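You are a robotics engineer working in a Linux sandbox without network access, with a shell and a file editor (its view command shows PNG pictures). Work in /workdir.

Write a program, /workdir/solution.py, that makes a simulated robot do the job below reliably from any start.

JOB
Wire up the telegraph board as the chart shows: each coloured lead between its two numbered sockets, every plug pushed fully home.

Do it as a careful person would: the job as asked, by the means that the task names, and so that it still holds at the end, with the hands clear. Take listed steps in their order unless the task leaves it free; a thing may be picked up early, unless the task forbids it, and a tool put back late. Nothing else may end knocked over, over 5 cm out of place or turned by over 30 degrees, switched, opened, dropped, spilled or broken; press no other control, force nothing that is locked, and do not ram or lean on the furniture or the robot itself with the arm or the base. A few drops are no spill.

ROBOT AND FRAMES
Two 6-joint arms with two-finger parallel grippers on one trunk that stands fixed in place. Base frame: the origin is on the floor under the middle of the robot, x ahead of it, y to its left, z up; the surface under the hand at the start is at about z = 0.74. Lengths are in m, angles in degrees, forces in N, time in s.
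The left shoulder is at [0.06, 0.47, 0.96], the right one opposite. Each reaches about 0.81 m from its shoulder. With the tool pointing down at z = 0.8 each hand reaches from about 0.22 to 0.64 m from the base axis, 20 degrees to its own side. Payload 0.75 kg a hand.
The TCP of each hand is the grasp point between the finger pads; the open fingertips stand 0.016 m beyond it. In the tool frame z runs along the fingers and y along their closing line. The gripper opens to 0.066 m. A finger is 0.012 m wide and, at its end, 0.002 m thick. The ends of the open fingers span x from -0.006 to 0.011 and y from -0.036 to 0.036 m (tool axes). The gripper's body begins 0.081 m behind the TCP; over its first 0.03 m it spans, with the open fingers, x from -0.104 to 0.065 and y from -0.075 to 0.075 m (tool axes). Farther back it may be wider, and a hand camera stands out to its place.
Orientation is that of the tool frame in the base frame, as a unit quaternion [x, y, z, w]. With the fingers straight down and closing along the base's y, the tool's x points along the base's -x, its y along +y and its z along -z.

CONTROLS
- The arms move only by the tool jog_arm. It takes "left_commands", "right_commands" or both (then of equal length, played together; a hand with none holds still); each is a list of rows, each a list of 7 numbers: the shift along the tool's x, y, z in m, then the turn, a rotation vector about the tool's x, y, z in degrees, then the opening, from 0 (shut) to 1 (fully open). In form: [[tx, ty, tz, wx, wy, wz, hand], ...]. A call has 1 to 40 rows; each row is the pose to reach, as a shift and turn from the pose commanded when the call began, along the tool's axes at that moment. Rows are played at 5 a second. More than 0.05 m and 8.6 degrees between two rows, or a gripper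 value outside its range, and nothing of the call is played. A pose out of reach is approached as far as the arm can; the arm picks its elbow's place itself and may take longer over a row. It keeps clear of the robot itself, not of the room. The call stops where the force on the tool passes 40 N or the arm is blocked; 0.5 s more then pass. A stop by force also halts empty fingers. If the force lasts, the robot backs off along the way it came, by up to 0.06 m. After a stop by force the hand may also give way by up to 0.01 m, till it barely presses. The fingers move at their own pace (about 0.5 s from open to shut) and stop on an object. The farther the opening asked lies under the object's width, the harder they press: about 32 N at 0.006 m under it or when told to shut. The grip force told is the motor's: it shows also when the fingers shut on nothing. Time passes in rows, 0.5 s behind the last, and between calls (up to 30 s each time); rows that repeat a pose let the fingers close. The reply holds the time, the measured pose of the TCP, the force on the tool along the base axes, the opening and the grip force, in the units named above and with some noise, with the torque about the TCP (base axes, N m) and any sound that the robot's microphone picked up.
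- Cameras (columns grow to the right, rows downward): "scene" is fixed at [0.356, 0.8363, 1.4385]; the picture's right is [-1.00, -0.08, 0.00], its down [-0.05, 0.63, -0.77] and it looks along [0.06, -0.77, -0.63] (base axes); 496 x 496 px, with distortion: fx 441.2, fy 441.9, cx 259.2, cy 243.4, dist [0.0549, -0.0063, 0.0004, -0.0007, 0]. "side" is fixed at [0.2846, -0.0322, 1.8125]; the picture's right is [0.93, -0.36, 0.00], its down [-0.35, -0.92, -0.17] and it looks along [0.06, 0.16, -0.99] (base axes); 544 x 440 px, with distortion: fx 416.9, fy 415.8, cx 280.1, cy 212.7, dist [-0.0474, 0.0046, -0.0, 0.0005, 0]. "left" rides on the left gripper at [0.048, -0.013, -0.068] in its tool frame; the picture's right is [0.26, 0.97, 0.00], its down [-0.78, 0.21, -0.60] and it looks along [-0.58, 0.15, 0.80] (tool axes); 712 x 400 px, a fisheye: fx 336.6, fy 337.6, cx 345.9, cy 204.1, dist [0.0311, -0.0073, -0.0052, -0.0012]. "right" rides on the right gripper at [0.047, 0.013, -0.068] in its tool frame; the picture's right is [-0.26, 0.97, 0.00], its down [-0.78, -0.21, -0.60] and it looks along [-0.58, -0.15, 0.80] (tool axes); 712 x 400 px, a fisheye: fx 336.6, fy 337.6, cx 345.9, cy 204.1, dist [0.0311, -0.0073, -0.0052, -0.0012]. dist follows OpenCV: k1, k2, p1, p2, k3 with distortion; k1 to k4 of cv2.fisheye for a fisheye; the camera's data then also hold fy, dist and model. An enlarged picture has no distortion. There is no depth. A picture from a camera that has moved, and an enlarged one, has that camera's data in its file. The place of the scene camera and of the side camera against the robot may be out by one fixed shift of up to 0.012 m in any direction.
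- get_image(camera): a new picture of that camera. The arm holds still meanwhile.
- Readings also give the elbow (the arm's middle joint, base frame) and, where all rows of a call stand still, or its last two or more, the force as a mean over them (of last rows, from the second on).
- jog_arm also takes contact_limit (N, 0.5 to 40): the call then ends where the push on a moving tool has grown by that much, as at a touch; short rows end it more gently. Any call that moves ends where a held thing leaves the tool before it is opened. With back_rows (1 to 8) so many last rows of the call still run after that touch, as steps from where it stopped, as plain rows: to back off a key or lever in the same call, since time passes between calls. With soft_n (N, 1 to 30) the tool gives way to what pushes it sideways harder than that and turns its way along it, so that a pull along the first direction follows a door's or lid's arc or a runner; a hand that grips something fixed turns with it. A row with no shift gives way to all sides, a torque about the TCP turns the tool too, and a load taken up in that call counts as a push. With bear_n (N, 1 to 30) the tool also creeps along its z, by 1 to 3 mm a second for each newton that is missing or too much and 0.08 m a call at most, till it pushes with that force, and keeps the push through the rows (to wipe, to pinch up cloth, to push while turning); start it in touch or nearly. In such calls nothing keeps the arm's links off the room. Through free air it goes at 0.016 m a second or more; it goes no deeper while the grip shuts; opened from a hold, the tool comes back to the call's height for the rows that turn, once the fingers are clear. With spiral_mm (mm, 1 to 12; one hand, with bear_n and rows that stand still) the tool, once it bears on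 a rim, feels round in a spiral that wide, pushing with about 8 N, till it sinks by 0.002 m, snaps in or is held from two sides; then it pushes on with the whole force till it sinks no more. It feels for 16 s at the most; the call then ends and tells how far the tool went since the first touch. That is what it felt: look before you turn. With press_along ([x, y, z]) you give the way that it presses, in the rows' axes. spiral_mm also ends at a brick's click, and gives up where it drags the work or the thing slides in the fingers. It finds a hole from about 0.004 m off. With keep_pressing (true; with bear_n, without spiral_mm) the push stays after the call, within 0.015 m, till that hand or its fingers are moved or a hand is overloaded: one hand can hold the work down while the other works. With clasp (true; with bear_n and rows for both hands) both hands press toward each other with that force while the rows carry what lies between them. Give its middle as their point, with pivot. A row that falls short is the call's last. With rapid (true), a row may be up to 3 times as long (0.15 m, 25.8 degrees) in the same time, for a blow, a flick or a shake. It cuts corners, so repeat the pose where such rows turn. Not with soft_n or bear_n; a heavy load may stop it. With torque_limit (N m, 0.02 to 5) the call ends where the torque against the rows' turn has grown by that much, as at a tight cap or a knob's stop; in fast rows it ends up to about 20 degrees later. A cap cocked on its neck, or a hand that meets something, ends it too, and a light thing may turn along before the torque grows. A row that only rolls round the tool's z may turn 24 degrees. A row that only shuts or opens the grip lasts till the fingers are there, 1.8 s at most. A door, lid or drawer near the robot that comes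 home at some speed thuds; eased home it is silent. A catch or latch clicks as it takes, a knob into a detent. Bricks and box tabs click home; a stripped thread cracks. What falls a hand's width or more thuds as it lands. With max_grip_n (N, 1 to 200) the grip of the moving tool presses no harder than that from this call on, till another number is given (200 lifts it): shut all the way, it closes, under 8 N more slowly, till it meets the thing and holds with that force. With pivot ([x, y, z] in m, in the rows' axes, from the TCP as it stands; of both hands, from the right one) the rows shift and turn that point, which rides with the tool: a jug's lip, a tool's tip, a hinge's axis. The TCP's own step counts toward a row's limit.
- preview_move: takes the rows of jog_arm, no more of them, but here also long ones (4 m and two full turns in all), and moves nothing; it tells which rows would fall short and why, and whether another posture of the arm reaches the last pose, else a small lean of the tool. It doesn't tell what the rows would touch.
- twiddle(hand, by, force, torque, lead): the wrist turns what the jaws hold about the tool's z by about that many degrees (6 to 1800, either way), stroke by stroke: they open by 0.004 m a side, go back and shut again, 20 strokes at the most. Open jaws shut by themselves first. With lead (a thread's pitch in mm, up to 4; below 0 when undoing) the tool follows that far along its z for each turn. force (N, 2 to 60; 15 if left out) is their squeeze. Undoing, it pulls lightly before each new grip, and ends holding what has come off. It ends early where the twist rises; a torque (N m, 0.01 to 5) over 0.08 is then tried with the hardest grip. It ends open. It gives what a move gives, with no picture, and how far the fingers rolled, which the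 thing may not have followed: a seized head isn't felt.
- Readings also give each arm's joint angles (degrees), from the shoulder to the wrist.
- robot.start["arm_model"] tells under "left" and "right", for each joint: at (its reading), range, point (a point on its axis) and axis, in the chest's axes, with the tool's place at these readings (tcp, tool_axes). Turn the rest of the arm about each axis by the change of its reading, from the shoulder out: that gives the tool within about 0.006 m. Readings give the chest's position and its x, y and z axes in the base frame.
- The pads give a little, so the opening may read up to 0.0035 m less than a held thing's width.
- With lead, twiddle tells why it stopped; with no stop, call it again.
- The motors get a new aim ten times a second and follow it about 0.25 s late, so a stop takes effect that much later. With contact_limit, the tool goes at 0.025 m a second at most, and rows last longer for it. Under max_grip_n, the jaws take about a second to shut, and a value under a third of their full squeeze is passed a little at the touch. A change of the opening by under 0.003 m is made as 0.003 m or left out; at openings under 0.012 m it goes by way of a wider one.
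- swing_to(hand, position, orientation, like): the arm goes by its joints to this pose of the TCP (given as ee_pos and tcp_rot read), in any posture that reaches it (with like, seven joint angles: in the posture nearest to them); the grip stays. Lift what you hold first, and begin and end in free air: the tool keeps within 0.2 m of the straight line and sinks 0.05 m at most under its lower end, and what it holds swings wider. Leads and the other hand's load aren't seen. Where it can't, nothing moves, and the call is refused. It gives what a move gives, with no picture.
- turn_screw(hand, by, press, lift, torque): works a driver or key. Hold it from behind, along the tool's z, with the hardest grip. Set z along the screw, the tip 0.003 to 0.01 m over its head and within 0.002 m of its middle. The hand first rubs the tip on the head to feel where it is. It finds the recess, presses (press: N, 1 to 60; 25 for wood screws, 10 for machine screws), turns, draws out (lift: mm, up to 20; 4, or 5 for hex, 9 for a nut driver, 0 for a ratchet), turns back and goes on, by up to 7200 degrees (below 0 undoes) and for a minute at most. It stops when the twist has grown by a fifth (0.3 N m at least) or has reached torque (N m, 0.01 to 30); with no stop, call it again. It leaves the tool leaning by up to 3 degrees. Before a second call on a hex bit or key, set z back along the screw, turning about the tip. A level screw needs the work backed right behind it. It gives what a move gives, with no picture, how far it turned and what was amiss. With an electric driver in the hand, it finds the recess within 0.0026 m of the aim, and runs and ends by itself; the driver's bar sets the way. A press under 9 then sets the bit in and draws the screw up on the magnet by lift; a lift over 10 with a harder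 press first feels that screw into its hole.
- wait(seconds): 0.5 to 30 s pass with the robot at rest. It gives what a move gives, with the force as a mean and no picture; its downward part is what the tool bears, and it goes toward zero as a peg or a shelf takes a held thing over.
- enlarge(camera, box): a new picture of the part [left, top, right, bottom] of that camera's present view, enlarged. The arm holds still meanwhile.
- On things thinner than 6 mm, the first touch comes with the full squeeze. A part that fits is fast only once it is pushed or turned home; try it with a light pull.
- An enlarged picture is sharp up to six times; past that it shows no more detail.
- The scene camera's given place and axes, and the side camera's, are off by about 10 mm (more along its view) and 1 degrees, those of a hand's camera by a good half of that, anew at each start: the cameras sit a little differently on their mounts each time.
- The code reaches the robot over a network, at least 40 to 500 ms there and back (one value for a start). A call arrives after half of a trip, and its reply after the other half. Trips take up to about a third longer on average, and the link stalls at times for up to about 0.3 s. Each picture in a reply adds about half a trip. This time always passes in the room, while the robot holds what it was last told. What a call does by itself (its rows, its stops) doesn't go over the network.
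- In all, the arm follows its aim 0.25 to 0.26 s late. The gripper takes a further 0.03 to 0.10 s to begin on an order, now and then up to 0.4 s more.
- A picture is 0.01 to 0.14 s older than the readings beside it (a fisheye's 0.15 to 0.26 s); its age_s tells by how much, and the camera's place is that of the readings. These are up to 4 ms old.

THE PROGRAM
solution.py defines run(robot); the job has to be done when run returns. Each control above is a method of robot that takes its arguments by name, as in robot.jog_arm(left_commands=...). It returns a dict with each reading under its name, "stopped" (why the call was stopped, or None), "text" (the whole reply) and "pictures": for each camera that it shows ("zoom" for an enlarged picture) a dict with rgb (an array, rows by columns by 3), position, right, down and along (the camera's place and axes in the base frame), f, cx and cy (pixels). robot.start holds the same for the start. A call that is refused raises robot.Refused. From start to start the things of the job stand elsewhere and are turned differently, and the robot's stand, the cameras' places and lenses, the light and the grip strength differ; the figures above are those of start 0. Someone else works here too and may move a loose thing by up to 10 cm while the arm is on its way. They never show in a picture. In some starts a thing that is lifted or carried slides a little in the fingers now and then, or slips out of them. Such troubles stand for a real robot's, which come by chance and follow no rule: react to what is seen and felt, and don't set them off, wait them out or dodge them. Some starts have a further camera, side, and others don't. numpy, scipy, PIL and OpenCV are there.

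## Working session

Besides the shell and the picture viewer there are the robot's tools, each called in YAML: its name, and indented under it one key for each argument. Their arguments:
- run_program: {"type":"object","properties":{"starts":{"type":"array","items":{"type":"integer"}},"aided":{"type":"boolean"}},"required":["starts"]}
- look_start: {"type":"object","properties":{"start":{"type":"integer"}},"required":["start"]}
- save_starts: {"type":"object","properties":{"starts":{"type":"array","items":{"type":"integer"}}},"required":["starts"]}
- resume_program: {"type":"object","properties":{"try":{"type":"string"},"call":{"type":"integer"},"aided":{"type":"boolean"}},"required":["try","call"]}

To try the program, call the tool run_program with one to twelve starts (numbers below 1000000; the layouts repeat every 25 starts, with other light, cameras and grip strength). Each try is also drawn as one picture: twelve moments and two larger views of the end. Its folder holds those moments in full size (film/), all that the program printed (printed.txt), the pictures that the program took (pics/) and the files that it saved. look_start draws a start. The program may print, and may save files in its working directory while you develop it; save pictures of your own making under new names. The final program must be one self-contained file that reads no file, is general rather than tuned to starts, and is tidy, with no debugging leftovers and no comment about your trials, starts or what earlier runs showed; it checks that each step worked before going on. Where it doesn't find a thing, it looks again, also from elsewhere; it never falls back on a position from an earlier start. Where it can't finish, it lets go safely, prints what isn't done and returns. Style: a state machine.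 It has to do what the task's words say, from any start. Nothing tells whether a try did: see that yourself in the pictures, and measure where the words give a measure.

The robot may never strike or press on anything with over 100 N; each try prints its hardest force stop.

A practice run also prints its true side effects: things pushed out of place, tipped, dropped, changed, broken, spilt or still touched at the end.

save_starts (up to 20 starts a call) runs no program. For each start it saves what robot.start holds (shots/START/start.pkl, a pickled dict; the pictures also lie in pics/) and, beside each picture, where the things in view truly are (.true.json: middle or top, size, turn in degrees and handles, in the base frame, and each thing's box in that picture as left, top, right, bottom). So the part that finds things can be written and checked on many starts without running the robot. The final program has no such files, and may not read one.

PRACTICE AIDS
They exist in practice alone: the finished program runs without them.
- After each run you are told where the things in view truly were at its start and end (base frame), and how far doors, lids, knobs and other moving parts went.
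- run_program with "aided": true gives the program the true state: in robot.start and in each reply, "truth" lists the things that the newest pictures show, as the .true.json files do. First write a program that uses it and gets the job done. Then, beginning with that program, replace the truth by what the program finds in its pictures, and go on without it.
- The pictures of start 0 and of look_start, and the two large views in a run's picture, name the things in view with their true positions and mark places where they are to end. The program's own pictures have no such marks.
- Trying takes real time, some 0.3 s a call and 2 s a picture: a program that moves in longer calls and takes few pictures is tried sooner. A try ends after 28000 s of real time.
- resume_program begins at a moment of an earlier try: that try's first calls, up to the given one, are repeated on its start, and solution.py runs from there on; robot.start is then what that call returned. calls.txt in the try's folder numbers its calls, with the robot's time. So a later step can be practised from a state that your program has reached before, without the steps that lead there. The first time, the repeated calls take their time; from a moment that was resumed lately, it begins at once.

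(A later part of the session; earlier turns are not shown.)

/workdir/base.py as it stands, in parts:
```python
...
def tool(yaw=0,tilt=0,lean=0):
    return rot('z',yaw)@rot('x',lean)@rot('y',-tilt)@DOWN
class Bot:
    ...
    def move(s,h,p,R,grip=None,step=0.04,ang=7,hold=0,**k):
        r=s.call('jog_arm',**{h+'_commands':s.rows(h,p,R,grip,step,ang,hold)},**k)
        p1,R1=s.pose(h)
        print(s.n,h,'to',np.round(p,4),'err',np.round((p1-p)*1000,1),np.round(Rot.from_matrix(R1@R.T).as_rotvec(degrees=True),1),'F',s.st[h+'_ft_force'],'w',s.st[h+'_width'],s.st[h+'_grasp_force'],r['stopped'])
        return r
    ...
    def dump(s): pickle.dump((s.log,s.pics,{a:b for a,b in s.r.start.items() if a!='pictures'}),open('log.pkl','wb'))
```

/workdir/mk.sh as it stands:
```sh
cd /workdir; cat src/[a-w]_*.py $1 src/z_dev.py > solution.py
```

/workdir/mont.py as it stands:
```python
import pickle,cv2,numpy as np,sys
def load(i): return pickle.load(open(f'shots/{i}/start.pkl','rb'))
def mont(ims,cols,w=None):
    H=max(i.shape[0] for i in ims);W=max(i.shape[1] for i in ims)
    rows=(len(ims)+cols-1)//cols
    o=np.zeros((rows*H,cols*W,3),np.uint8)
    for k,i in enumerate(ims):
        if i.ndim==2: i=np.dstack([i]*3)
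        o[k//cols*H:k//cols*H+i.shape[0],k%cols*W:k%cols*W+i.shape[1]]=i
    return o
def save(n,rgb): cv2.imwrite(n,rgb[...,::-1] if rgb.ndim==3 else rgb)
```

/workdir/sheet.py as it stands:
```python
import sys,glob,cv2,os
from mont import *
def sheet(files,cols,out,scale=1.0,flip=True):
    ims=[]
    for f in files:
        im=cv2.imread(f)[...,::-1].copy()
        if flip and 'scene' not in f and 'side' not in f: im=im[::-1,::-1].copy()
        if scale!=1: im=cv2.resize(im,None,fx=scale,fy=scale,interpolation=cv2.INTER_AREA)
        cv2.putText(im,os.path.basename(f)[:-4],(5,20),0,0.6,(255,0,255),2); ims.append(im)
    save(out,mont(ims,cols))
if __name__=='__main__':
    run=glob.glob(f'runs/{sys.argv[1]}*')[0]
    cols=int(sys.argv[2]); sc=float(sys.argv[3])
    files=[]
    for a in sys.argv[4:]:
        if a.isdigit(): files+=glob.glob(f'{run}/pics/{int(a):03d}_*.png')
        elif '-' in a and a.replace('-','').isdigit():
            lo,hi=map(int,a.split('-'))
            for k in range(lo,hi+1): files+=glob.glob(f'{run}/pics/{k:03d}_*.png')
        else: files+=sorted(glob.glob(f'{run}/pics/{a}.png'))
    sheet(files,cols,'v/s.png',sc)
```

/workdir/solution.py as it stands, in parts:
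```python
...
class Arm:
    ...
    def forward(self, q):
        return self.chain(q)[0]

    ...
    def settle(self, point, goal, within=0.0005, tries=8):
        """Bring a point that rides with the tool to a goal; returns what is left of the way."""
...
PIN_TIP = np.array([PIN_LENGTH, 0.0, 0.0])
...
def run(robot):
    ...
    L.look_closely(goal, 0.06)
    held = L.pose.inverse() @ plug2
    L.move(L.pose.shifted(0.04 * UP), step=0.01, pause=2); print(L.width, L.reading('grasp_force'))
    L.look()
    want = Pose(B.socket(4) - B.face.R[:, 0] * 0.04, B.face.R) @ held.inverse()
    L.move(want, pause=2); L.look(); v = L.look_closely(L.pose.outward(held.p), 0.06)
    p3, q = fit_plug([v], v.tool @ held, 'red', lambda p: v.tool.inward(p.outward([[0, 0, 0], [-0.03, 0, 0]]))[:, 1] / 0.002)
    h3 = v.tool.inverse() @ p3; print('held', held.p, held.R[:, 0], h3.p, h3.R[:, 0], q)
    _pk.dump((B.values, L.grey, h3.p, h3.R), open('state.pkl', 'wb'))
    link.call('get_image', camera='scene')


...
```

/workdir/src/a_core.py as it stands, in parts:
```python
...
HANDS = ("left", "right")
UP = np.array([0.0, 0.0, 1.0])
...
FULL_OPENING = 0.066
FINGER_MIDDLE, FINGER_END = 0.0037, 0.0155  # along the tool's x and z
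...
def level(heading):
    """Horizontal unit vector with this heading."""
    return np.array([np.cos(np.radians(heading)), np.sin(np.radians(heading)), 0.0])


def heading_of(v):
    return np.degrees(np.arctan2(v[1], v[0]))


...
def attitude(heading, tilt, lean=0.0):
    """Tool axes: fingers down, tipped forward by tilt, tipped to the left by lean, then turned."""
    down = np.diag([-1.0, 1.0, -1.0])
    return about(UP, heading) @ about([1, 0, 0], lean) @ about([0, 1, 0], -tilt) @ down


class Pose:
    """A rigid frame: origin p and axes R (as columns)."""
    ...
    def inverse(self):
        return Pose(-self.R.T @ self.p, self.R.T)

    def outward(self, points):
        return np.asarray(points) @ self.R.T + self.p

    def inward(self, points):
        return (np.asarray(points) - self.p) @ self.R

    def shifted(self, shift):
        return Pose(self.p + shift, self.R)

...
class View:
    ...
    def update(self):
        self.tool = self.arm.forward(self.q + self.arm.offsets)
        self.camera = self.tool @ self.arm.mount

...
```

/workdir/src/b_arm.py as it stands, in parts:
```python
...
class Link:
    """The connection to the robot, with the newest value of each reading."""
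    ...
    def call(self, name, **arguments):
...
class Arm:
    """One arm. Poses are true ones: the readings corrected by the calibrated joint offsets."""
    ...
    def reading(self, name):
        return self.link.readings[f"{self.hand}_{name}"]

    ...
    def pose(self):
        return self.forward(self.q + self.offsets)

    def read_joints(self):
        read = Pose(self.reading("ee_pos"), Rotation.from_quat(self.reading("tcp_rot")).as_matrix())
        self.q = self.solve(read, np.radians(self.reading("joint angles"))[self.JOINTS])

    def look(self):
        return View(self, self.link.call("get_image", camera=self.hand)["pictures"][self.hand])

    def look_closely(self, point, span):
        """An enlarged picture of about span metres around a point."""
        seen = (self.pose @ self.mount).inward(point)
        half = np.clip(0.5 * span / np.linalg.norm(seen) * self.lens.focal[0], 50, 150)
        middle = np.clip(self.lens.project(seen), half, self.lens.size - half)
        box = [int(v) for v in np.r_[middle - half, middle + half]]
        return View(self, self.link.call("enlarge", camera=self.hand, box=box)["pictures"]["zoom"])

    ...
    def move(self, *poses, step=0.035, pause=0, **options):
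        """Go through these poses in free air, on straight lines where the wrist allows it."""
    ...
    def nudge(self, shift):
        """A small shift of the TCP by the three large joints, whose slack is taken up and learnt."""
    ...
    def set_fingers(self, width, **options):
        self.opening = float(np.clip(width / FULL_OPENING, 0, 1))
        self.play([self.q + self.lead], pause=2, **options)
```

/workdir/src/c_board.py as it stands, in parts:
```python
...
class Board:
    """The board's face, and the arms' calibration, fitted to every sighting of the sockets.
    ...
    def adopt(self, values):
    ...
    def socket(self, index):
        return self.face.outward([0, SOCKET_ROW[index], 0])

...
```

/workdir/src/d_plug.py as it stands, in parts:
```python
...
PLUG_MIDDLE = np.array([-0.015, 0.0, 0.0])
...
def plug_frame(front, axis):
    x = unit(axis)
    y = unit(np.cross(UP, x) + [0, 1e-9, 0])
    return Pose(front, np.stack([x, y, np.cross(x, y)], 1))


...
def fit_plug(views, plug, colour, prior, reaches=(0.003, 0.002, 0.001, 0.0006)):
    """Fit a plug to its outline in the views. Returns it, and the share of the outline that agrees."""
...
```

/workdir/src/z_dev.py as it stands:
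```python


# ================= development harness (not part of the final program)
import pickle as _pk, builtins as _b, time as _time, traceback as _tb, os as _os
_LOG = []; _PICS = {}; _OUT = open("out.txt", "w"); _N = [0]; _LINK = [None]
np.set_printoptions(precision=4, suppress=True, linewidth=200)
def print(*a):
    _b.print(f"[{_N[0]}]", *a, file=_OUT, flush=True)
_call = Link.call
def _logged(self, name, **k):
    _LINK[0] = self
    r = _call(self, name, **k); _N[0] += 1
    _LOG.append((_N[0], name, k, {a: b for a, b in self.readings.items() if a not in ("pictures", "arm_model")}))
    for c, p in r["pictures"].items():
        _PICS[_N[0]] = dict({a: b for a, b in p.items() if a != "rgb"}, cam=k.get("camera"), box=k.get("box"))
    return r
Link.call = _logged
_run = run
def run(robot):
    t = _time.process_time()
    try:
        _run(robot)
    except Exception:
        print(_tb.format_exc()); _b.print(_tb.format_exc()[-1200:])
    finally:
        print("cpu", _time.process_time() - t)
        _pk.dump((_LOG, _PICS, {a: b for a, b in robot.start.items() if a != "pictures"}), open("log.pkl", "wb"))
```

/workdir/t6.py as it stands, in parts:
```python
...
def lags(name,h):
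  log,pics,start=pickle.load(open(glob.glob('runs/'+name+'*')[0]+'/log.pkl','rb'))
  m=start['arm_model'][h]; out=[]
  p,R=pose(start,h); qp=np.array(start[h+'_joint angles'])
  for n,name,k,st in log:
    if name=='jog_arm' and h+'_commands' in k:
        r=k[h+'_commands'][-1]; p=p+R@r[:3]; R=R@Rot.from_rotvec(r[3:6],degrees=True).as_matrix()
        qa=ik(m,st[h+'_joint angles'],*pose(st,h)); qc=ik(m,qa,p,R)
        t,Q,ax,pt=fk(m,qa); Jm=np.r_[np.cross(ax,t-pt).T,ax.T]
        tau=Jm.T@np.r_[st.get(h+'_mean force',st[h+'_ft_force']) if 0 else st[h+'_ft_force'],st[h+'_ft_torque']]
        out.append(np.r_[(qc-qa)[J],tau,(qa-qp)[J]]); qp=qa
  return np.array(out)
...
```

```bash
cd /workdir; cat runs/009_start1/out.txt | tail -40; ls runs/009_start1 runs/009_start1/pics; tail -25 runs/009_start1/calls.txt | cut -c1-400
```

```text
[28] 5 0.27239611597657587 [0.543  0.1029 0.7765 0.0019] [-0.6462  0.001   0.2409  1.115  -0.8858  0.906 ] [ 0.0406 -0.0145 -0.0747]
[30] 2 0.29087325349903465 [0.5432 0.1026 0.7763 0.0018] [-0.6542  0.0245 -0.1516  1.3557 -0.4097  0.5907] [ 0.0415 -0.0146 -0.0734]
[32] 3 0.3777850195363046 [0.5435 0.1027 0.7776 0.0016] [-0.6941  0.089  -0.2925  1.3393 -0.2857  0.5337] [ 0.041  -0.0146 -0.0745]
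[34] 4 0.45013669540495704 [0.5436 0.1018 0.7766 0.0021] [-0.631   0.0572 -0.2661  1.3228 -0.4381  0.6177] [ 0.0413 -0.0151 -0.0731]
[36] 2 0.5454847827518157 [0.5438 0.1018 0.7769 0.0018] [-0.6587  0.0501 -0.3097  1.3345 -0.4115  0.5576] [ 0.0414 -0.0152 -0.0732]
[38] 7 0.5581602300229812 [0.5438 0.1018 0.7771 0.0016] [-0.6508 -0.0171 -0.2698  1.3181 -0.4595  0.5658] [ 0.0416 -0.0153 -0.0728]
[40] 5 0.5455796284509067 [0.544  0.1016 0.7772 0.0016] [-0.6396 -0.0259 -0.2444  1.3077 -0.4909  0.5913] [ 0.0413 -0.0154 -0.0729]
[42] [164. 165. 176.]
[45] fit [0.4529 0.2318 0.7465] [0.4531 0.2336 0.7475] [0.9882 0.153  0.0079] 0.8357142857142857
[45] 0.02 [ 3.5884 -4.3866 -1.8244] [0.1 0.6 0.4] [-1.9, 2.3, 3.7]
[46] 0.02 [-0.1528 -1.193   0.8647] [0.1    0.5632 0.3806] [-4.4, 4.0, 2.1]
[47] 0.02 [0.6261 0.6559 0.794 ] [0.0639 0.5632 0.3806] [1.2, -0.1, -3.9]
[48] 0.02 [1.157  0.4075 0.9587] [0.0396 0.5632 0.3806] [2.4, -3.0, -3.8]
[49] 0.02 [-0.7696 -0.0128  0.0639] [0.0389 0.5632 0.3193] [-0.9, 1.8, -4.1]
[50] 0.02 [-0.7624 -0.5209  0.087 ] [0.0389 0.5632 0.3193] [5.6, -5.1, -4.3]
[51] 0.006 [  0.3381  -0.8033 -12.9277] [0.0389 0.5632 0.2668] [6.4, -5.6, -4.2]
[52] 0.006 [ 1.4881 -0.9043  0.0013] [0.0389 0.5698 0.3151] [-5.2, 4.4, 2.8]
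[53] 0.006 [-0.1359  0.4714  0.6024] [0.0389 0.5229 0.273 ] [-4.6, 4.7, 2.0]
[54] 0.006 [ 0.1812 -0.2045  0.7016] [0.0474 0.5229 0.273 ] [3.2, -4.0, -4.0]
[55] 0.006 [-0.0053 -0.3153  0.6111] [0.0474 0.5229 0.273 ] [4.7, -4.4, -3.7]
[56] 0.006 [-0.0053 -0.3153  0.6111] [0.0474 0.5229 0.273 ] [4.5, -4.5, -5.1]
[57] 0.0 [-0.0053 -0.3153 -5.3889] [0.0474 0.5229 0.273 ] [2.4, -2.3, -4.1]
[58] 0.0 [-0.6022 -0.2821 -3.9698] [0.0474 0.6797 0.3453] [-11.4, 7.7, 12.8]
[59] 0.0 [-0.7912  0.1036 -3.9604] [0.06   0.8471 0.3705] [-15.7, 10.9, 21.9]
[60] 0.0 [-1.0523  0.4778 -4.0602] [0.06   0.9933 0.3226] [-18.5, 14.2, 26.8]
[61] Traceback (most recent call last):
  File "solution.py", line 685, in run
    _run(robot)
    ~~~~^^^^^^^
  File "solution.py", line 651, in run
    L.nudge(miss)
    ~~~~~~~^^^^^^
  File "solution.py", line 362, in nudge
    self.play([self.q + turn + np.where(way == 0, self.lead, lead)])
    ~~~~~~~~~^^^^^^^^^^^^^^^^^^^^^^^^^^^^^^^^^^^^^^^^^^^^^^^^^^^^^^^
  File "solution.py", line 327, in play
    raise Trouble(f"the {self.hand} arm did not get there: {reply['stopped'] or 'out of reach'}")
<run_path>.Trouble: the left arm did not get there: stopped in row 1 (left hand): the force on the tool passed its limit at 40 N (the readings are from after the stop); the commanded pose is now the measured one

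[61] cpu 13.515988972
runs/009_start1:
calls.txt
film
film.png
log.pkl
out.txt
pics
printed.txt
solution.py
values.pkl

runs/009_start1/pics:
000_left.json
000_left.png
000_right.json
000_right.png
000_scene.json
000_scene.png
000_side.json
000_side.png
005_right.json
005_right.png
007_right.json
007_right.png
010_right.json
010_right.png
012_right.json
012_right.png
015_right.json
015_right.png
017_right.json
017_right.png
020_right.json
020_right.png
022_right.json
022_right.png
025_right.json
025_right.png
030_left.json
030_left.png
033_left.json
033_left.png
035_left.json
035_left.png
038_left.json
038_left.png
040_left.json
040_left.png
043_left.json
043_left.png
045_left.json
045_left.png
048_left.json
048_left.png
051_left.json
051_left.png
053_left.json
053_left.png
057_zoom.json
057_zoom.png
37 72.6 s jog_arm
38 72.7 s get_image
39 78.6 s jog_arm
40 78.7 s get_image
41 82.2 s jog_arm
42 82.3 s get_image
43 83.8 s jog_arm
44 85.8 s jog_arm
45 85.8 s enlarge
46 86.8 s jog_arm
47 87.6 s jog_arm
48 88.4 s jog_arm
49 89.3 s jog_arm
50 90.0 s jog_arm
51 90.8 s jog_arm
52 91.6 s jog_arm
53 92.5 s jog_arm
54 93.2 s jog_arm
55 94.0 s jog_arm
56 94.8 s jog_arm
57 95.6 s jog_arm
58 96.4 s jog_arm
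59 97.2 s jog_arm
60 98.0 s jog_arm
61 99.0 s jog_arm
```

View /workdir/start0/pics/000_scene.png

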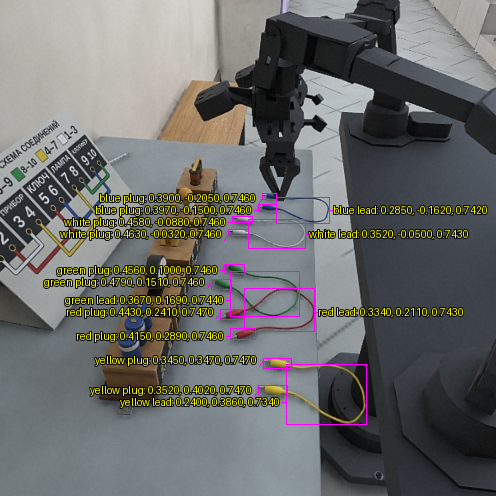

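View /workdir/start0/pics/000_side.png

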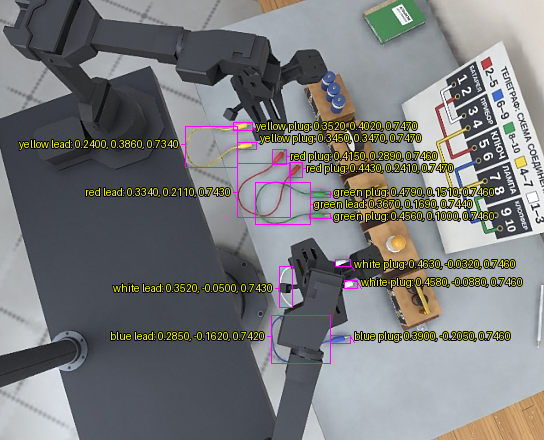

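```bash
cd /workdir; python - <<'E'
import pickle,numpy as np
v=pickle.load(open('runs/009_start1/values.pkl','rb'))
s=pickle.load(open('shots/1/start.pkl','rb'))
print(s.keys())
E
cat > src/x_exp.py <<'E'

def plugs(link, colour):
    out = []
    for t in link.readings['truth']:
        if t['name'] == colour + ' plug': out.append((np.array(t['centre']), t['yaw'] + 90, t['tilt']))
    return out
def resume(robot, start, values):
    now = robot.start
    robot.start = _pk.load(open(f'/workdir/shots/{start}/start.pkl', 'rb'))
    link = Link(robot); arms = [Arm(link, h) for h in HANDS]; B = Board(arms)
    link.readings.update(now)
    for a in arms: a.read_joints(); a.opening = min(1, a.width / FULL_OPENING)
    B.adopt(values)
    return link, arms, B
def rep(L, pad=None):
    r = L.link.readings
    print('   F', L.reading('ft_force'), 'T', L.reading('ft_torque'), 'w', L.width, L.reading('grasp_force'), 'q', np.degrees(L.q), 'lead', np.degrees(L.lead))
def run(robot):
    link, arms, B = resume(robot, 1, _pk.load(open('/workdir/runs/009_start1/values.pkl', 'rb'))); L, R = arms
    L.grey = np.array([164., 165, 176])
    L.look()
    c, h, _ = plugs(link, 'red')[1]
    plug = plug_frame(c + 0.013 * level(h) + [0, 0, 0.0005], level(h))
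    tilt = 22
    Rg = attitude(h, tilt); pad = np.array([FINGER_MIDDLE, 0, 0.0128])
    def grasp(plug): return Pose(plug.outward(PLUG_MIDDLE) - Rg @ pad, Rg)
    L.set_fingers(0.03)
    g = grasp(plug); L.move(g.shifted(0.06 * UP), g.shifted(0.025 * UP), pause=2)
    v = L.look_closely(plug.outward(PLUG_MIDDLE), 0.06)
    plug2, q = fit_plug([v], plug, 'red', lambda p: (p.outward([[0, 0, 0], [-0.03, 0, 0]])[:, 2] - 0.7467) / 0.001)
    print('fit', plug.p, plug2.p, plug2.R[:, 0], q)
    goal = plug2.outward(PLUG_MIDDLE); goal[2] = 0.7467
    for dz, n in ((0.008, 3), (0.0, 2)):
        for k in range(n):
            miss = goal + dz * UP - L.pose.outward(pad); print(dz, miss * 1000, np.degrees(L.slack[:3]), L.reading('ft_force'))
            if np.linalg.norm(miss) < 0.0007: break
            L.nudge(miss)
    print(goal - L.pose.outward(pad)); rep(L)
    L.look_closely(goal, 0.06)
    L.set_fingers(0); rep(L)
    L.look_closely(goal, 0.06)
    held = L.pose.inverse() @ plug2
    L.move(L.pose.shifted(0.04 * UP), step=0.01, pause=2); rep(L)
    L.look()
    want = Pose(B.socket(4) - B.face.R[:, 0] * 0.04, B.face.R) @ held.inverse()
    L.move(want, pause=2); L.look(); v = L.look_closely(L.pose.outward(held.p), 0.06)
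    p3, q = fit_plug([v], v.tool @ held, 'red', lambda p: v.tool.inward(p.outward([[0, 0, 0], [-0.03, 0, 0]]))[:, 1] / 0.002)
    h3 = v.tool.inverse() @ p3; print('held', held.p, held.R[:, 0], h3.p, h3.R[:, 0], q)
    print(plugs(link, 'red'), p3.outward([-0.013, 0, 0]), heading_of(p3.R[:, 0]), p3.R[:, 0])
    _pk.dump((B.values, L.grey, h3.p, h3.R), open('state.pkl', 'wb'))
    link.call('get_image', camera='scene')
E
sh mk.sh src/x_exp.py
```

```text
dict_keys(['stopped', 'text', 't', 'left_ee_pos', 'left_tcp_rot', 'left_ft_force', 'left_ft_torque', 'left_width', 'left_grasp_force', 'left_joint angles', 'left_elbow', 'right_ee_pos', 'right_tcp_rot', 'right_ft_force', 'right_ft_torque', 'right_width', 'right_grasp_force', 'right_joint angles', 'right_elbow', 'chest position', 'chest axes', 'pictures', 'arm_model'])
```

resume_program:
  try: "009_start1"
  call: 42
  aided: true

```text
start 1: the program ran to its end; ended at 96 s after 18 calls; force stops 0; side effects: wire red lead b is still touched; picture: runs/010_start1/film.png
truly, at the start (base frame, m): red lead middle [0.328, 0.242, 0.743]; red plug middle [0.432, 0.286, 0.746], turned -82.0 degrees; red plug middle [0.44, 0.23, 0.746], turned -82.0 degrees; blue lead middle [0.388, -0.189, 0.743]; blue plug middle [0.498, -0.159, 0.746], turned -89.0 degrees; blue plug middle [0.499, -0.215, 0.746], turned -89.0 degrees; green lead middle [0.337, 0.103, 0.743]; green plug middle [0.45, 0.096, 0.746], turned -108.0 degrees; green plug middle [0.433, 0.042, 0.746], turned -108.0 degrees; yellow lead middle [0.391, 0.336, 0.743]; yellow plug middle [0.5, 0.36, 0.746], turned -88.0 degrees; yellow plug middle [0.502, 0.304, 0.746], turned -88.0 degrees; white lead middle [0.367, -0.011,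 0.743]; white plug middle [0.48, -0.013, 0.746], turned -105.0 degrees; white plug middle [0.465, -0.067, 0.746], turned -105.0 degrees
truly, at the end (base frame, m): red lead middle [0.358, 0.177, 0.752]; red plug middle [0.434, 0.285, 0.746], turned -58.0 degrees; red plug middle [0.49, 0.126, 0.778], turned -90.0 degrees; blue lead middle [0.388, -0.189, 0.743]; blue plug middle [0.498, -0.159, 0.746], turned -89.0 degrees; blue plug middle [0.499, -0.215, 0.746], turned -89.0 degrees; green lead middle [0.337, 0.103, 0.743]; green plug middle [0.45, 0.096, 0.746], turned -108.0 degrees; green plug middle [0.433, 0.042, 0.746], turned -108.0 degrees; yellow lead middle [0.391, 0.336, 0.743]; yellow plug middle [0.5, 0.36, 0.746], turned -88.0 degrees; yellow plug middle [0.502, 0.304, 0.746], turned -88.0 degrees; white lead middle [0.367, -0.011, 0.743]; white plug middle [0.48, -0.013, 0.746], turned -105.0 degrees; white plug middle [0.465, -0.067, 0.746], turned -105.0 degrees; wiring chart middle [0.815, 0.207, 0.873], turned -80.0 degrees
```

```bash
cd /workdir; cat runs/010_start1/out.txt; ls runs/010_start1/pics | grep png | tail -9; python sheet.py 010 3 0.7 '0[5-9]*_zoom' '06*_left' '07*_left' '0[5-9]*scene'
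```

```text
[4] fit [0.4529 0.2318 0.7465] [0.4536 0.2337 0.7471] [0.9884 0.1512 0.0114] 0.8428571428571429
[4] 0.008 [  3.394   -3.6371 -15.7714] [0.1 0.6 0.4] [-2.5, 1.3, 3.5]
[5] 0.008 [ 1.3179 -2.3484  0.8958] [0.1    0.6089 0.46  ] [-4.6, 3.9, 2.2]
[6] 0.008 [-0.2344  1.2018  0.1816] [0.1206 0.5628 0.3696] [-4.9, 4.5, 2.2]
[7] 0.0 [ 0.0948  0.7805 -7.6148] [0.1206 0.5628 0.3696] [2.1, -1.5, -3.6]
[8] 0.0 [-0.2096  0.7051 -1.0928] [0.1436 0.5659 0.3337] [-4.8, 3.6, 3.5]
[9] [-0.0013 -0.0003 -0.0012]
[9]    F [-2.7, 0.8, 2.6] T [0.16, 0.09, 0.13] w 0.03 0.0 q [ 39.9432  32.6613 108.4277 -34.516   30.9601  74.0178] lead [-0.1313  0.6721 -0.3364  0.      0.      0.    ]
[11]    F [-6.6, 4.7, 5.5] T [-0.05, -0.12, -0.04] w 0.0118 33.1 q [ 39.8437  32.7205 108.3707 -34.092   30.9755  73.4408] lead [-0.0317  0.6129 -0.2794 -0.424  -0.0154  0.577 ]
[13]    F [-0.5, 0.7, -4.6] T [-0.18, -0.11, -0.09] w 0.0118 32.9 q [ 39.891   27.56   108.3495 -29.4904  35.7389  68.0854] lead [-0.0783 -0.5659 -0.3337  0.      0.      0.    ]
[17] held [-0.0091 -0.0003  0.0178] [-0.9413  0.0129  0.3373] [-0.0101  0.0001  0.0111] [-0.989  -0.0308  0.1446] 0.5714285714285714
[17] [(array([0.434, 0.285, 0.746]), 32.0, 90), (array([0.49 , 0.126, 0.778]), 0.0, 90)] [0.489  0.1274 0.7829] -2.6427420671787902 [ 0.9784 -0.0452  0.2019]
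[18] cpu 0.4248238900000001
054_left.png
055_left.png
059_zoom.png
066_zoom.png
068_zoom.png
070_left.png
073_left.png
074_zoom.png
075_scene.png
```

View /workdir/v/s.png

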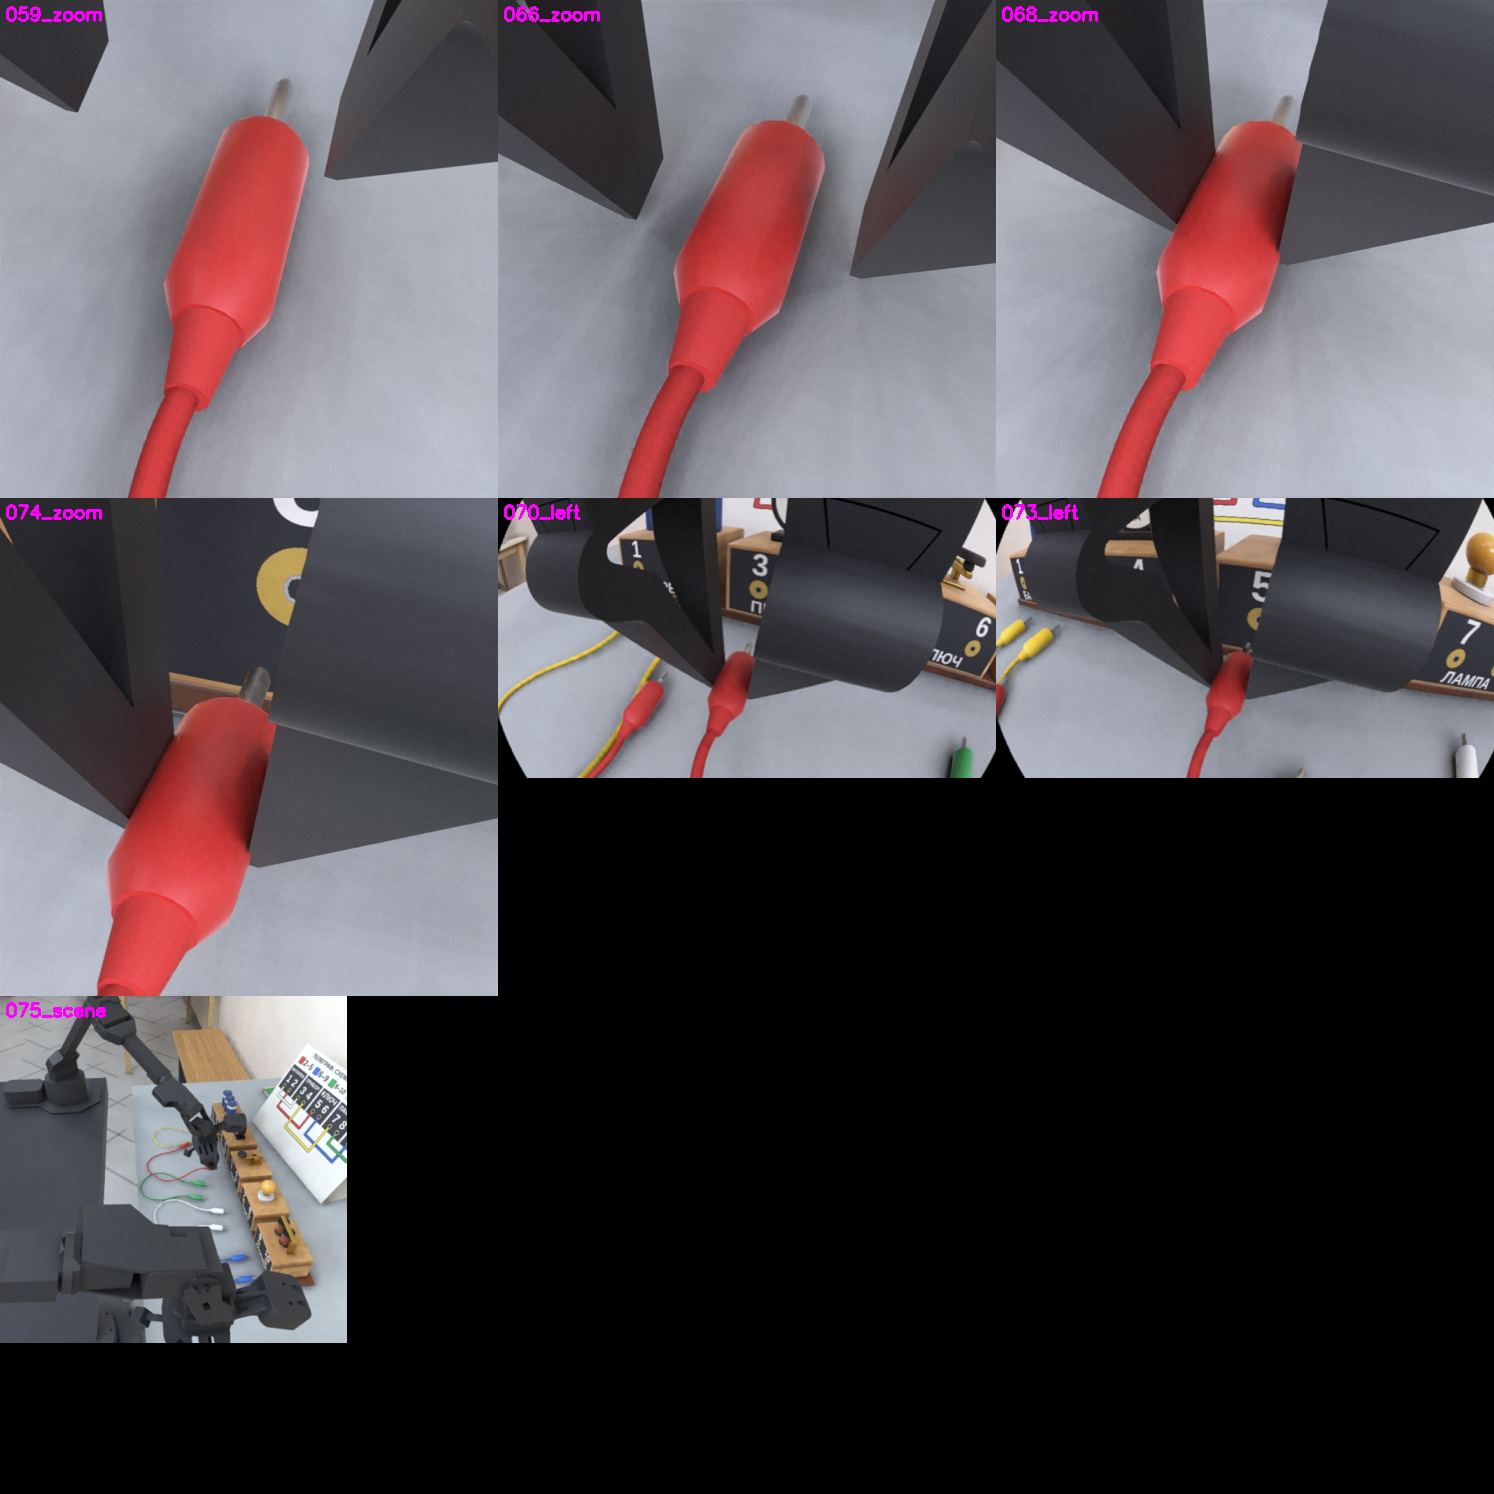

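```bash
cd /workdir; tail -8 runs/010_start1/calls.txt; python - <<'E'
s=open('src/x_exp.py').read()
s=s[:s.index('def run(robot)')]
open('src/y_dev.py','w').write(s)
open('src/x_exp.py','w').write('''
def run(robot):
    link, arms, B = resume(robot, 1, _pk.load(open('/workdir/runs/009_start1/values.pkl', 'rb'))); L, R = arms
    L.grey = np.array([164., 165, 176])
    held = plug_frame([-0.0091, 0, 0.0178], [-0.9413, 0.0, 0.3373])
    tip = held.outward(PIN_TIP); n = B.face.R[:, 0]
    for d in (0.012, 0.004):
        print(L.settle(tip, B.socket(4) - d * n, 0.0006, 5) * 1000); rep(L)
        L.look_closely(L.pose.outward(tip), 0.05); print(plugs(link, 'red')[1], L.pose.outward(held.outward([-0.013, 0, 0])))
    way = L.forward(L.q + L.lead).R.T @ (L.forward(L.q).R @ L.pose.R.T @ n)
    r = link.call('jog_arm', left_commands=[[0, 0, 0, 0, 0, 0, 0]] * 10, bear_n=25, spiral_mm=4, press_along=[float(v) for v in way])
    print(r['text']); L.read_joints(); rep(L)
    print(B.face.inward(L.pose.outward(tip)) * 1000)
    L.look_closely(L.pose.outward(held.p), 0.05); print(plugs(link, 'red')[1], L.pose.outward(held.outward([-0.013, 0, 0])))
    r = link.call('jog_arm', left_commands=[[0, 0, 0, 0, 0, 0, 0.4]] * 3)
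    print(r['text']); L.read_joints(); rep(L)
    print(B.face.inward(L.pose.outward(tip)) * 1000)
    L.look_closely(L.pose.outward(held.p), 0.05); print(plugs(link, 'red')[1], L.pose.outward(held.outward([-0.013, 0, 0])))
    L.opening = 0.4
    L.move(L.pose.shifted([-0.01, 0, 0.04]), pause=2)
    L.look_closely(B.socket(4), 0.06); print(plugs(link, 'red'))
''')
E
echo 'cd /workdir; cat src/[a-w]_*.py src/y_dev.py $1 src/z_dev.py > solution.py' > mk.sh; sh mk.sh src/x_exp.py
```

```text
53 91.8 s jog_arm
54 91.9 s enlarge
55 93.9 s jog_arm
56 94.0 s get_image
57 95.8 s jog_arm
58 95.9 s get_image
59 96.1 s enlarge
60 96.3 s get_image
```

resume_program:
  try: "010_start1"
  call: 60
  aided: true

```text
start 1: the program ran to its end; ended at 119 s after 16 calls; force stops 1, the hardest at 45 N; side effects: none; picture: runs/011_start1/film.png
truly, at the start (base frame, m): red lead middle [0.328, 0.242, 0.743]; red plug middle [0.432, 0.286, 0.746], turned -82.0 degrees; red plug middle [0.44, 0.23, 0.746], turned -82.0 degrees; blue lead middle [0.388, -0.189, 0.743]; blue plug middle [0.498, -0.159, 0.746], turned -89.0 degrees; blue plug middle [0.499, -0.215, 0.746], turned -89.0 degrees; green lead middle [0.337, 0.103, 0.743]; green plug middle [0.45, 0.096, 0.746], turned -108.0 degrees; green plug middle [0.433, 0.042, 0.746], turned -108.0 degrees; yellow lead middle [0.391, 0.336, 0.743]; yellow plug middle [0.5, 0.36, 0.746], turned -88.0 degrees; yellow plug middle [0.502, 0.304, 0.746], turned -88.0 degrees; white lead middle [0.367, -0.011, 0.743]; white plug middle [0.48, -0.013, 0.746], turned -105.0 degrees; white plug middle [0.465, -0.067, 0.746], turned -105.0 degrees
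truly, at the end (base frame, m): red lead middle [0.353, 0.179, 0.745]; red plug middle [0.434, 0.285, 0.746], turned -57.0 degrees; red plug middle [0.482, 0.114, 0.747], turned -109.0 degrees; blue lead middle [0.388, -0.189, 0.743]; blue plug middle [0.498, -0.159, 0.746], turned -89.0 degrees; blue plug middle [0.499, -0.215, 0.746], turned -89.0 degrees; green lead middle [0.337, 0.103, 0.743]; green plug middle [0.45, 0.096, 0.746], turned -108.0 degrees; green plug middle [0.433, 0.042, 0.746], turned -108.0 degrees; yellow lead middle [0.391, 0.336, 0.743]; yellow plug middle [0.5, 0.36, 0.746], turned -88.0 degrees; yellow plug middle [0.502, 0.304, 0.746], turned -88.0 degrees; white lead middle [0.367, -0.011, 0.743]; white plug middle [0.48, -0.013, 0.746], turned -105.0 degrees; white plug middle [0.465, -0.067, 0.746], turned -105.0 degrees; wiring chart middle [0.815, 0.207, 0.873], turned -80.0 degrees
```

```bash
cd /workdir; cat runs/011_start1/out.txt; python sheet.py 011 3 0.6 '07[7-9]*_zoom' '0[89]*_zoom' 
```

```text
[5] [ 0.3508 -0.597   1.6413]
[5]    F [8.2, -8.2, -4.2] T [0.2, 0.05, 0.07] w 0.0118 0.0 q [ 43.432   44.8192  76.4825 -21.5524  47.1462  54.678 ] lead [ 0.2295 -0.6784  0.2147  0.      0.      0.    ]
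[6] (array([0.482, 0.114, 0.747]), -19.0, 90) [0.5053 0.128  0.7753]
[9] [-0.0278  0.1985  0.4878]
[9]    F [2.9, -2.9, -3.0] T [-0.03, 0.04, 0.04] w 0.0118 0.0 q [ 43.0319  45.6855  74.7655 -21.8637  47.3424  55.0153] lead [ 0.1557 -0.8204  0.5719  0.      0.      0.    ]
[10] (array([0.482, 0.114, 0.747]), -19.0, 90) [0.5137 0.127  0.7762]
[11] t: 115.8
left_ee_pos: [0.5332, 0.1171, 0.8002]
left_tcp_rot: [0.014, 0.986, 0.028, 0.165]
left_ft_force: [1.1, -1.4, -0.2]
left_mean force: [-15.58, 8.8, 3.32]
left_ft_torque: [0.02, 0.07, 0.03]
left_width: 0.0
left_grasp_force: 0.0
left_joint angles: [41.6, 50.6, 0.0, 62.1, -17.7, 56.2, 48.5]
left_elbow: [0.261, 0.2909, 1.105]
right_ee_pos: [0.3247, -0.4576, 1.002]
right_tcp_rot: [0.019, 1.0, -0.017, -0.002]
right_ft_force: [1.2, -0.3, 0.6]
right_mean force: [1.03, 0.42, -3.03]
right_ft_torque: [0.05, 0.12, 0.0]
right_width: 0.066
right_grasp_force: 0.2
right_joint angles: [4.2, -16.2, 0.0, 118.4, -2.0, 78.4, 6.8]
right_elbow: [0.0341, -0.4719, 1.2651]
left joints allow a turn about the tool's z of: [220.0, -120.0]
the left tool went since the first touch: [0.0003, -0.005, 0.0004]
chest position: [-0.0001, -0.0002, 0.9601]
chest axes: [[1.0, -0.0001, 0.0], [0.0001, 1.0, -0.0001], [0.0, 0.0001, 1.0]]
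stops so far: 1, the hardest at 45 N
stopped in row 10 (left hand): the force on the tool passed its limit at 45 N (the readings are from after the stop); the commanded pose is now the measured one
[11]    F [1.1, -1.4, -0.2] T [0.02, 0.07, 0.03] w 0.0 0.0 q [ 41.6323  50.5555  62.1884 -17.8145  56.0688  48.5057] lead [ 0.1557 -0.8204  0.5719  0.      0.      0.    ]
[11] [20.2158 16.7907  9.7308]
[12] (array([0.482, 0.114, 0.747]), -19.0, 90) [0.5379 0.1182 0.7874]
[13] t: 117.8
left_ee_pos: [0.5332, 0.1172, 0.8002]
left_tcp_rot: [0.012, 0.986, 0.027, 0.165]
left_ft_force: [5.0, -4.1, 0.2]
left_mean force: [2.27, -2.14, 0.15]
left_ft_torque: [0.17, 0.12, 0.06]
left_width: 0.026
left_grasp_force: 0.1
left_joint angles: [41.6, 50.6, 0.0, 62.1, -17.7, 56.2, 48.6]
left_elbow: [0.261, 0.2909, 1.105]
right_ee_pos: [0.3247, -0.4575, 1.002]
right_tcp_rot: [0.019, 1.0, -0.018, -0.002]
right_ft_force: [2.1, 0.1, 0.0]
right_mean force: [1.23, -0.15, 0.75]
right_ft_torque: [0.05, 0.13, -0.01]
right_width: 0.066
right_grasp_force: 0.1
right_joint angles: [4.2, -16.2, 0.0, 118.4, -2.1, 78.4, 6.8]
right_elbow: [0.0341, -0.4719, 1.2651]
left joints allow a turn about the tool's z of: [220.0, -120.0]
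chest position: [-0.0001, -0.0002, 0.9601]
chest axes: [[1.0, 0.0, 0.0], [0.0, 1.0, 0.0], [0.0, 0.0, 1.0]]
stops so far: 1, the hardest at 45 N
[13]    F [5.0, -4.1, 0.2] T [0.17, 0.12, 0.06] w 0.026 0.1 q [ 41.6026  50.5037  62.2865 -17.7535  55.963   48.7   ] lead [ 0.1557 -0.8204  0.5719  0.      0.      0.    ]
[13] [20.2194 16.9557  9.738 ]
[14] (array([0.482, 0.114, 0.747]), -19.0, 90) [0.5379 0.1183 0.7874]
[16] [(array([0.434, 0.285, 0.746]), 33.0, 90), (array([0.482, 0.114, 0.747]), -19.0, 90)]
[16] cpu 0.26372919399999994
```

View /workdir/v/s.png

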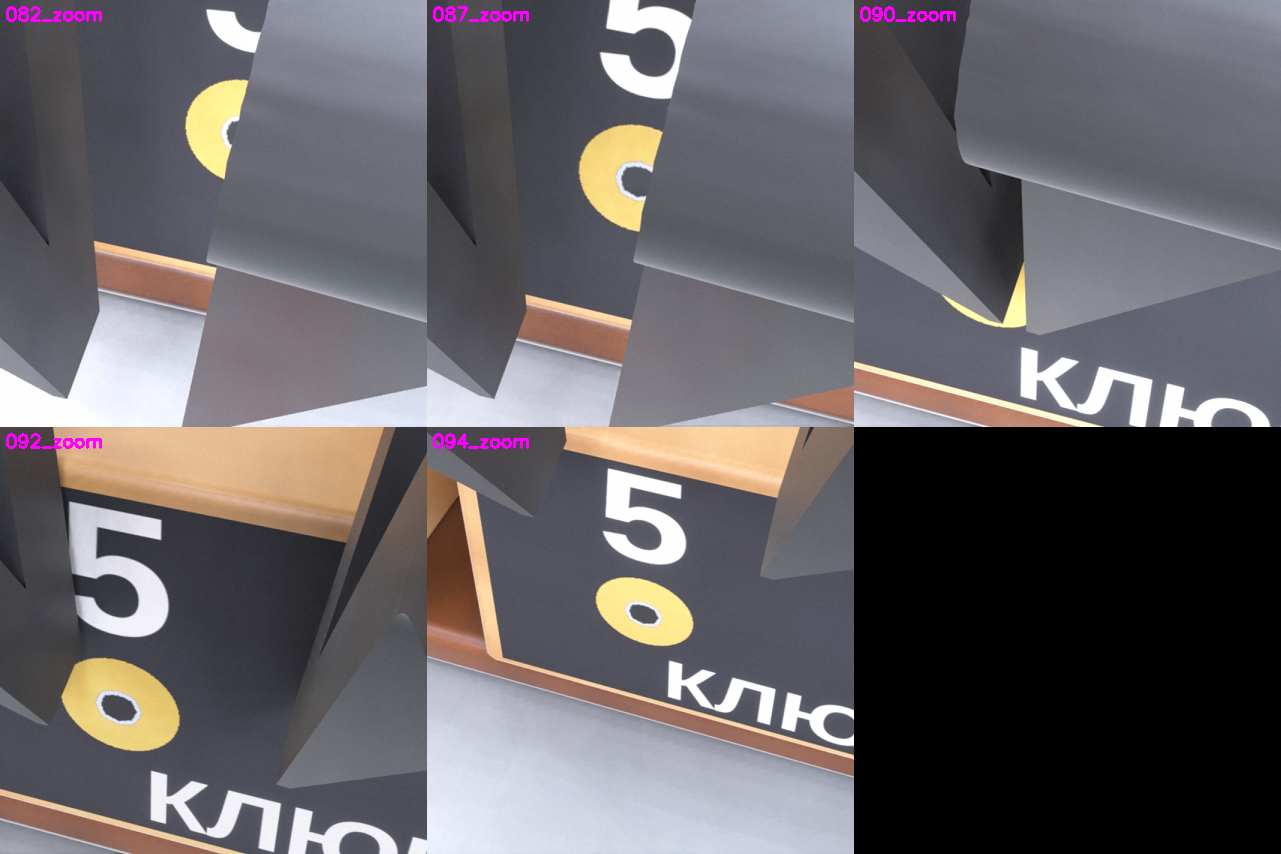

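```bash
cd /workdir; sed -i 's|a.opening = min(1, a.width / FULL_OPENING)|a.opening = 0.0 if a.reading("grasp_force") > 5 else min(1, a.width / FULL_OPENING)|' src/y_dev.py; sed -i "s|print(r\['text'\])|print(brief(r))|" src/x_exp.py; cat >> src/y_dev.py <<'E'
def brief(r):
    return ' | '.join(l for l in r['text'].split('\n') if not l.startswith(('right_', 'left_', 'chest', 't:', 'left joints', 'right joints')) or 'mean' in l)
E
sh mk.sh src/x_exp.py
```

```text
(no output)
```

resume_program:
  try: "010_start1"
  call: 60
  aided: true

```text
start 1: the program ran to its end; ended at 121 s after 18 calls; force stops 1, the hardest at 40 N; side effects: none; picture: runs/012_start1/film.png
truly, at the start (base frame, m): red lead middle [0.328, 0.242, 0.743]; red plug middle [0.432, 0.286, 0.746], turned -82.0 degrees; red plug middle [0.44, 0.23, 0.746], turned -82.0 degrees; blue lead middle [0.388, -0.189, 0.743]; blue plug middle [0.498, -0.159, 0.746], turned -89.0 degrees; blue plug middle [0.499, -0.215, 0.746], turned -89.0 degrees; green lead middle [0.337, 0.103, 0.743]; green plug middle [0.45, 0.096, 0.746], turned -108.0 degrees; green plug middle [0.433, 0.042, 0.746], turned -108.0 degrees; yellow lead middle [0.391, 0.336, 0.743]; yellow plug middle [0.5, 0.36, 0.746], turned -88.0 degrees; yellow plug middle [0.502, 0.304, 0.746], turned -88.0 degrees; white lead middle [0.367, -0.011, 0.743]; white plug middle [0.48, -0.013, 0.746], turned -105.0 degrees; white plug middle [0.465, -0.067, 0.746], turned -105.0 degrees
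truly, at the end (base frame, m): red lead middle [0.388, 0.144, 0.748]; red plug middle [0.44, 0.278, 0.746], turned -27.0 degrees; red plug middle [0.513, 0.127, 0.748], turned -82.0 degrees; blue lead middle [0.388, -0.189, 0.743]; blue plug middle [0.498, -0.159, 0.746], turned -89.0 degrees; blue plug middle [0.499, -0.215, 0.746], turned -89.0 degrees; green lead middle [0.337, 0.103, 0.743]; green plug middle [0.45, 0.096, 0.746], turned -108.0 degrees; green plug middle [0.433, 0.042, 0.746], turned -108.0 degrees; yellow lead middle [0.391, 0.336, 0.743]; yellow plug middle [0.5, 0.36, 0.746], turned -88.0 degrees; yellow plug middle [0.502, 0.304, 0.746], turned -89.0 degrees; white lead middle [0.367, -0.011, 0.743]; white plug middle [0.48, -0.013, 0.746], turned -105.0 degrees; white plug middle [0.465, -0.067, 0.746], turned -105.0 degrees; wiring chart middle [0.815, 0.207, 0.873], turned -80.0 degrees
```

```bash
cd /workdir; cat runs/012_start1/out.txt; python sheet.py 012 3 0.6 '07[7-9]*_zoom' '0[89]*_zoom' 
```

```text
[5] [ 0.2459 -0.5633  1.6344]
[5]    F [7.7, -7.0, -2.1] T [0.14, 0.16, 0.1] w 0.0118 33.1 q [ 43.4107  44.8142  76.4889 -21.4877  47.0814  54.86  ] lead [ 0.2245 -0.9559  0.3483  0.      0.      0.    ]
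[6] (array([0.505, 0.127, 0.775]), 1.0, 90) [0.5054 0.1279 0.7754]
[11] [ 0.49   -0.2651  1.734 ]
[11]    F [3.6, -3.5, -3.0] T [-0.13, -0.1, -0.05] w 0.0118 33.2 q [ 42.9889  45.7021  74.9637 -21.7418  47.1367  55.1948] lead [ 0.0259 -0.9436  0.4058  0.      0.      0.    ]
[12] (array([0.512, 0.126, 0.775]), 2.0, 90) [0.5131 0.1273 0.775 ]
[13] left_mean force: [-15.75, 1.64, -0.33] | right_mean force: [0.92, 0.45, -3.04] | the left tool went since the first touch: [0.0195, 0.0011, 0.0162] | stops so far: 1, the hardest at 40 N | stopped in row 10 (left hand): the force on the tool passed its limit at 40 N (the readings are from after the stop); the commanded pose is now the measured one
[13]    F [6.2, -6.1, -1.2] T [0.1, 0.15, 0.06] w 0.0118 33.1 q [ 40.2987  48.2283  64.4496 -14.6246  55.0151  43.426 ] lead [ 0.0259 -0.9436  0.4058  0.      0.      0.    ]
[13] [19.6373 21.1697 18.9032]
[14] (array([0.529, 0.123, 0.793]), -2.0, 23) [0.5373 0.1238 0.7971]
[15] left_mean force: [4.28, -3.98, -0.82] | right_mean force: [1.13, -0.07, 0.85] | stops so far: 1, the hardest at 40 N
[15]    F [3.7, -4.0, -1.0] T [-0.07, 0.0, 0.02] w 0.0267 0.1 q [ 40.399   48.2634  64.5113 -14.8327  54.9201  43.4186] lead [ 0.0259 -0.9436  0.4058  0.      0.      0.    ]
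[15] [19.3579 20.7121 18.4433]
[16] (array([0.513, 0.127, 0.748]), 8.0, 78) [0.537  0.1234 0.7966]
[18] [(array([0.44 , 0.278, 0.746]), 63.0, 90), (array([0.513, 0.127, 0.748]), 8.0, 78)]
[18] cpu 0.27207083600000004
```

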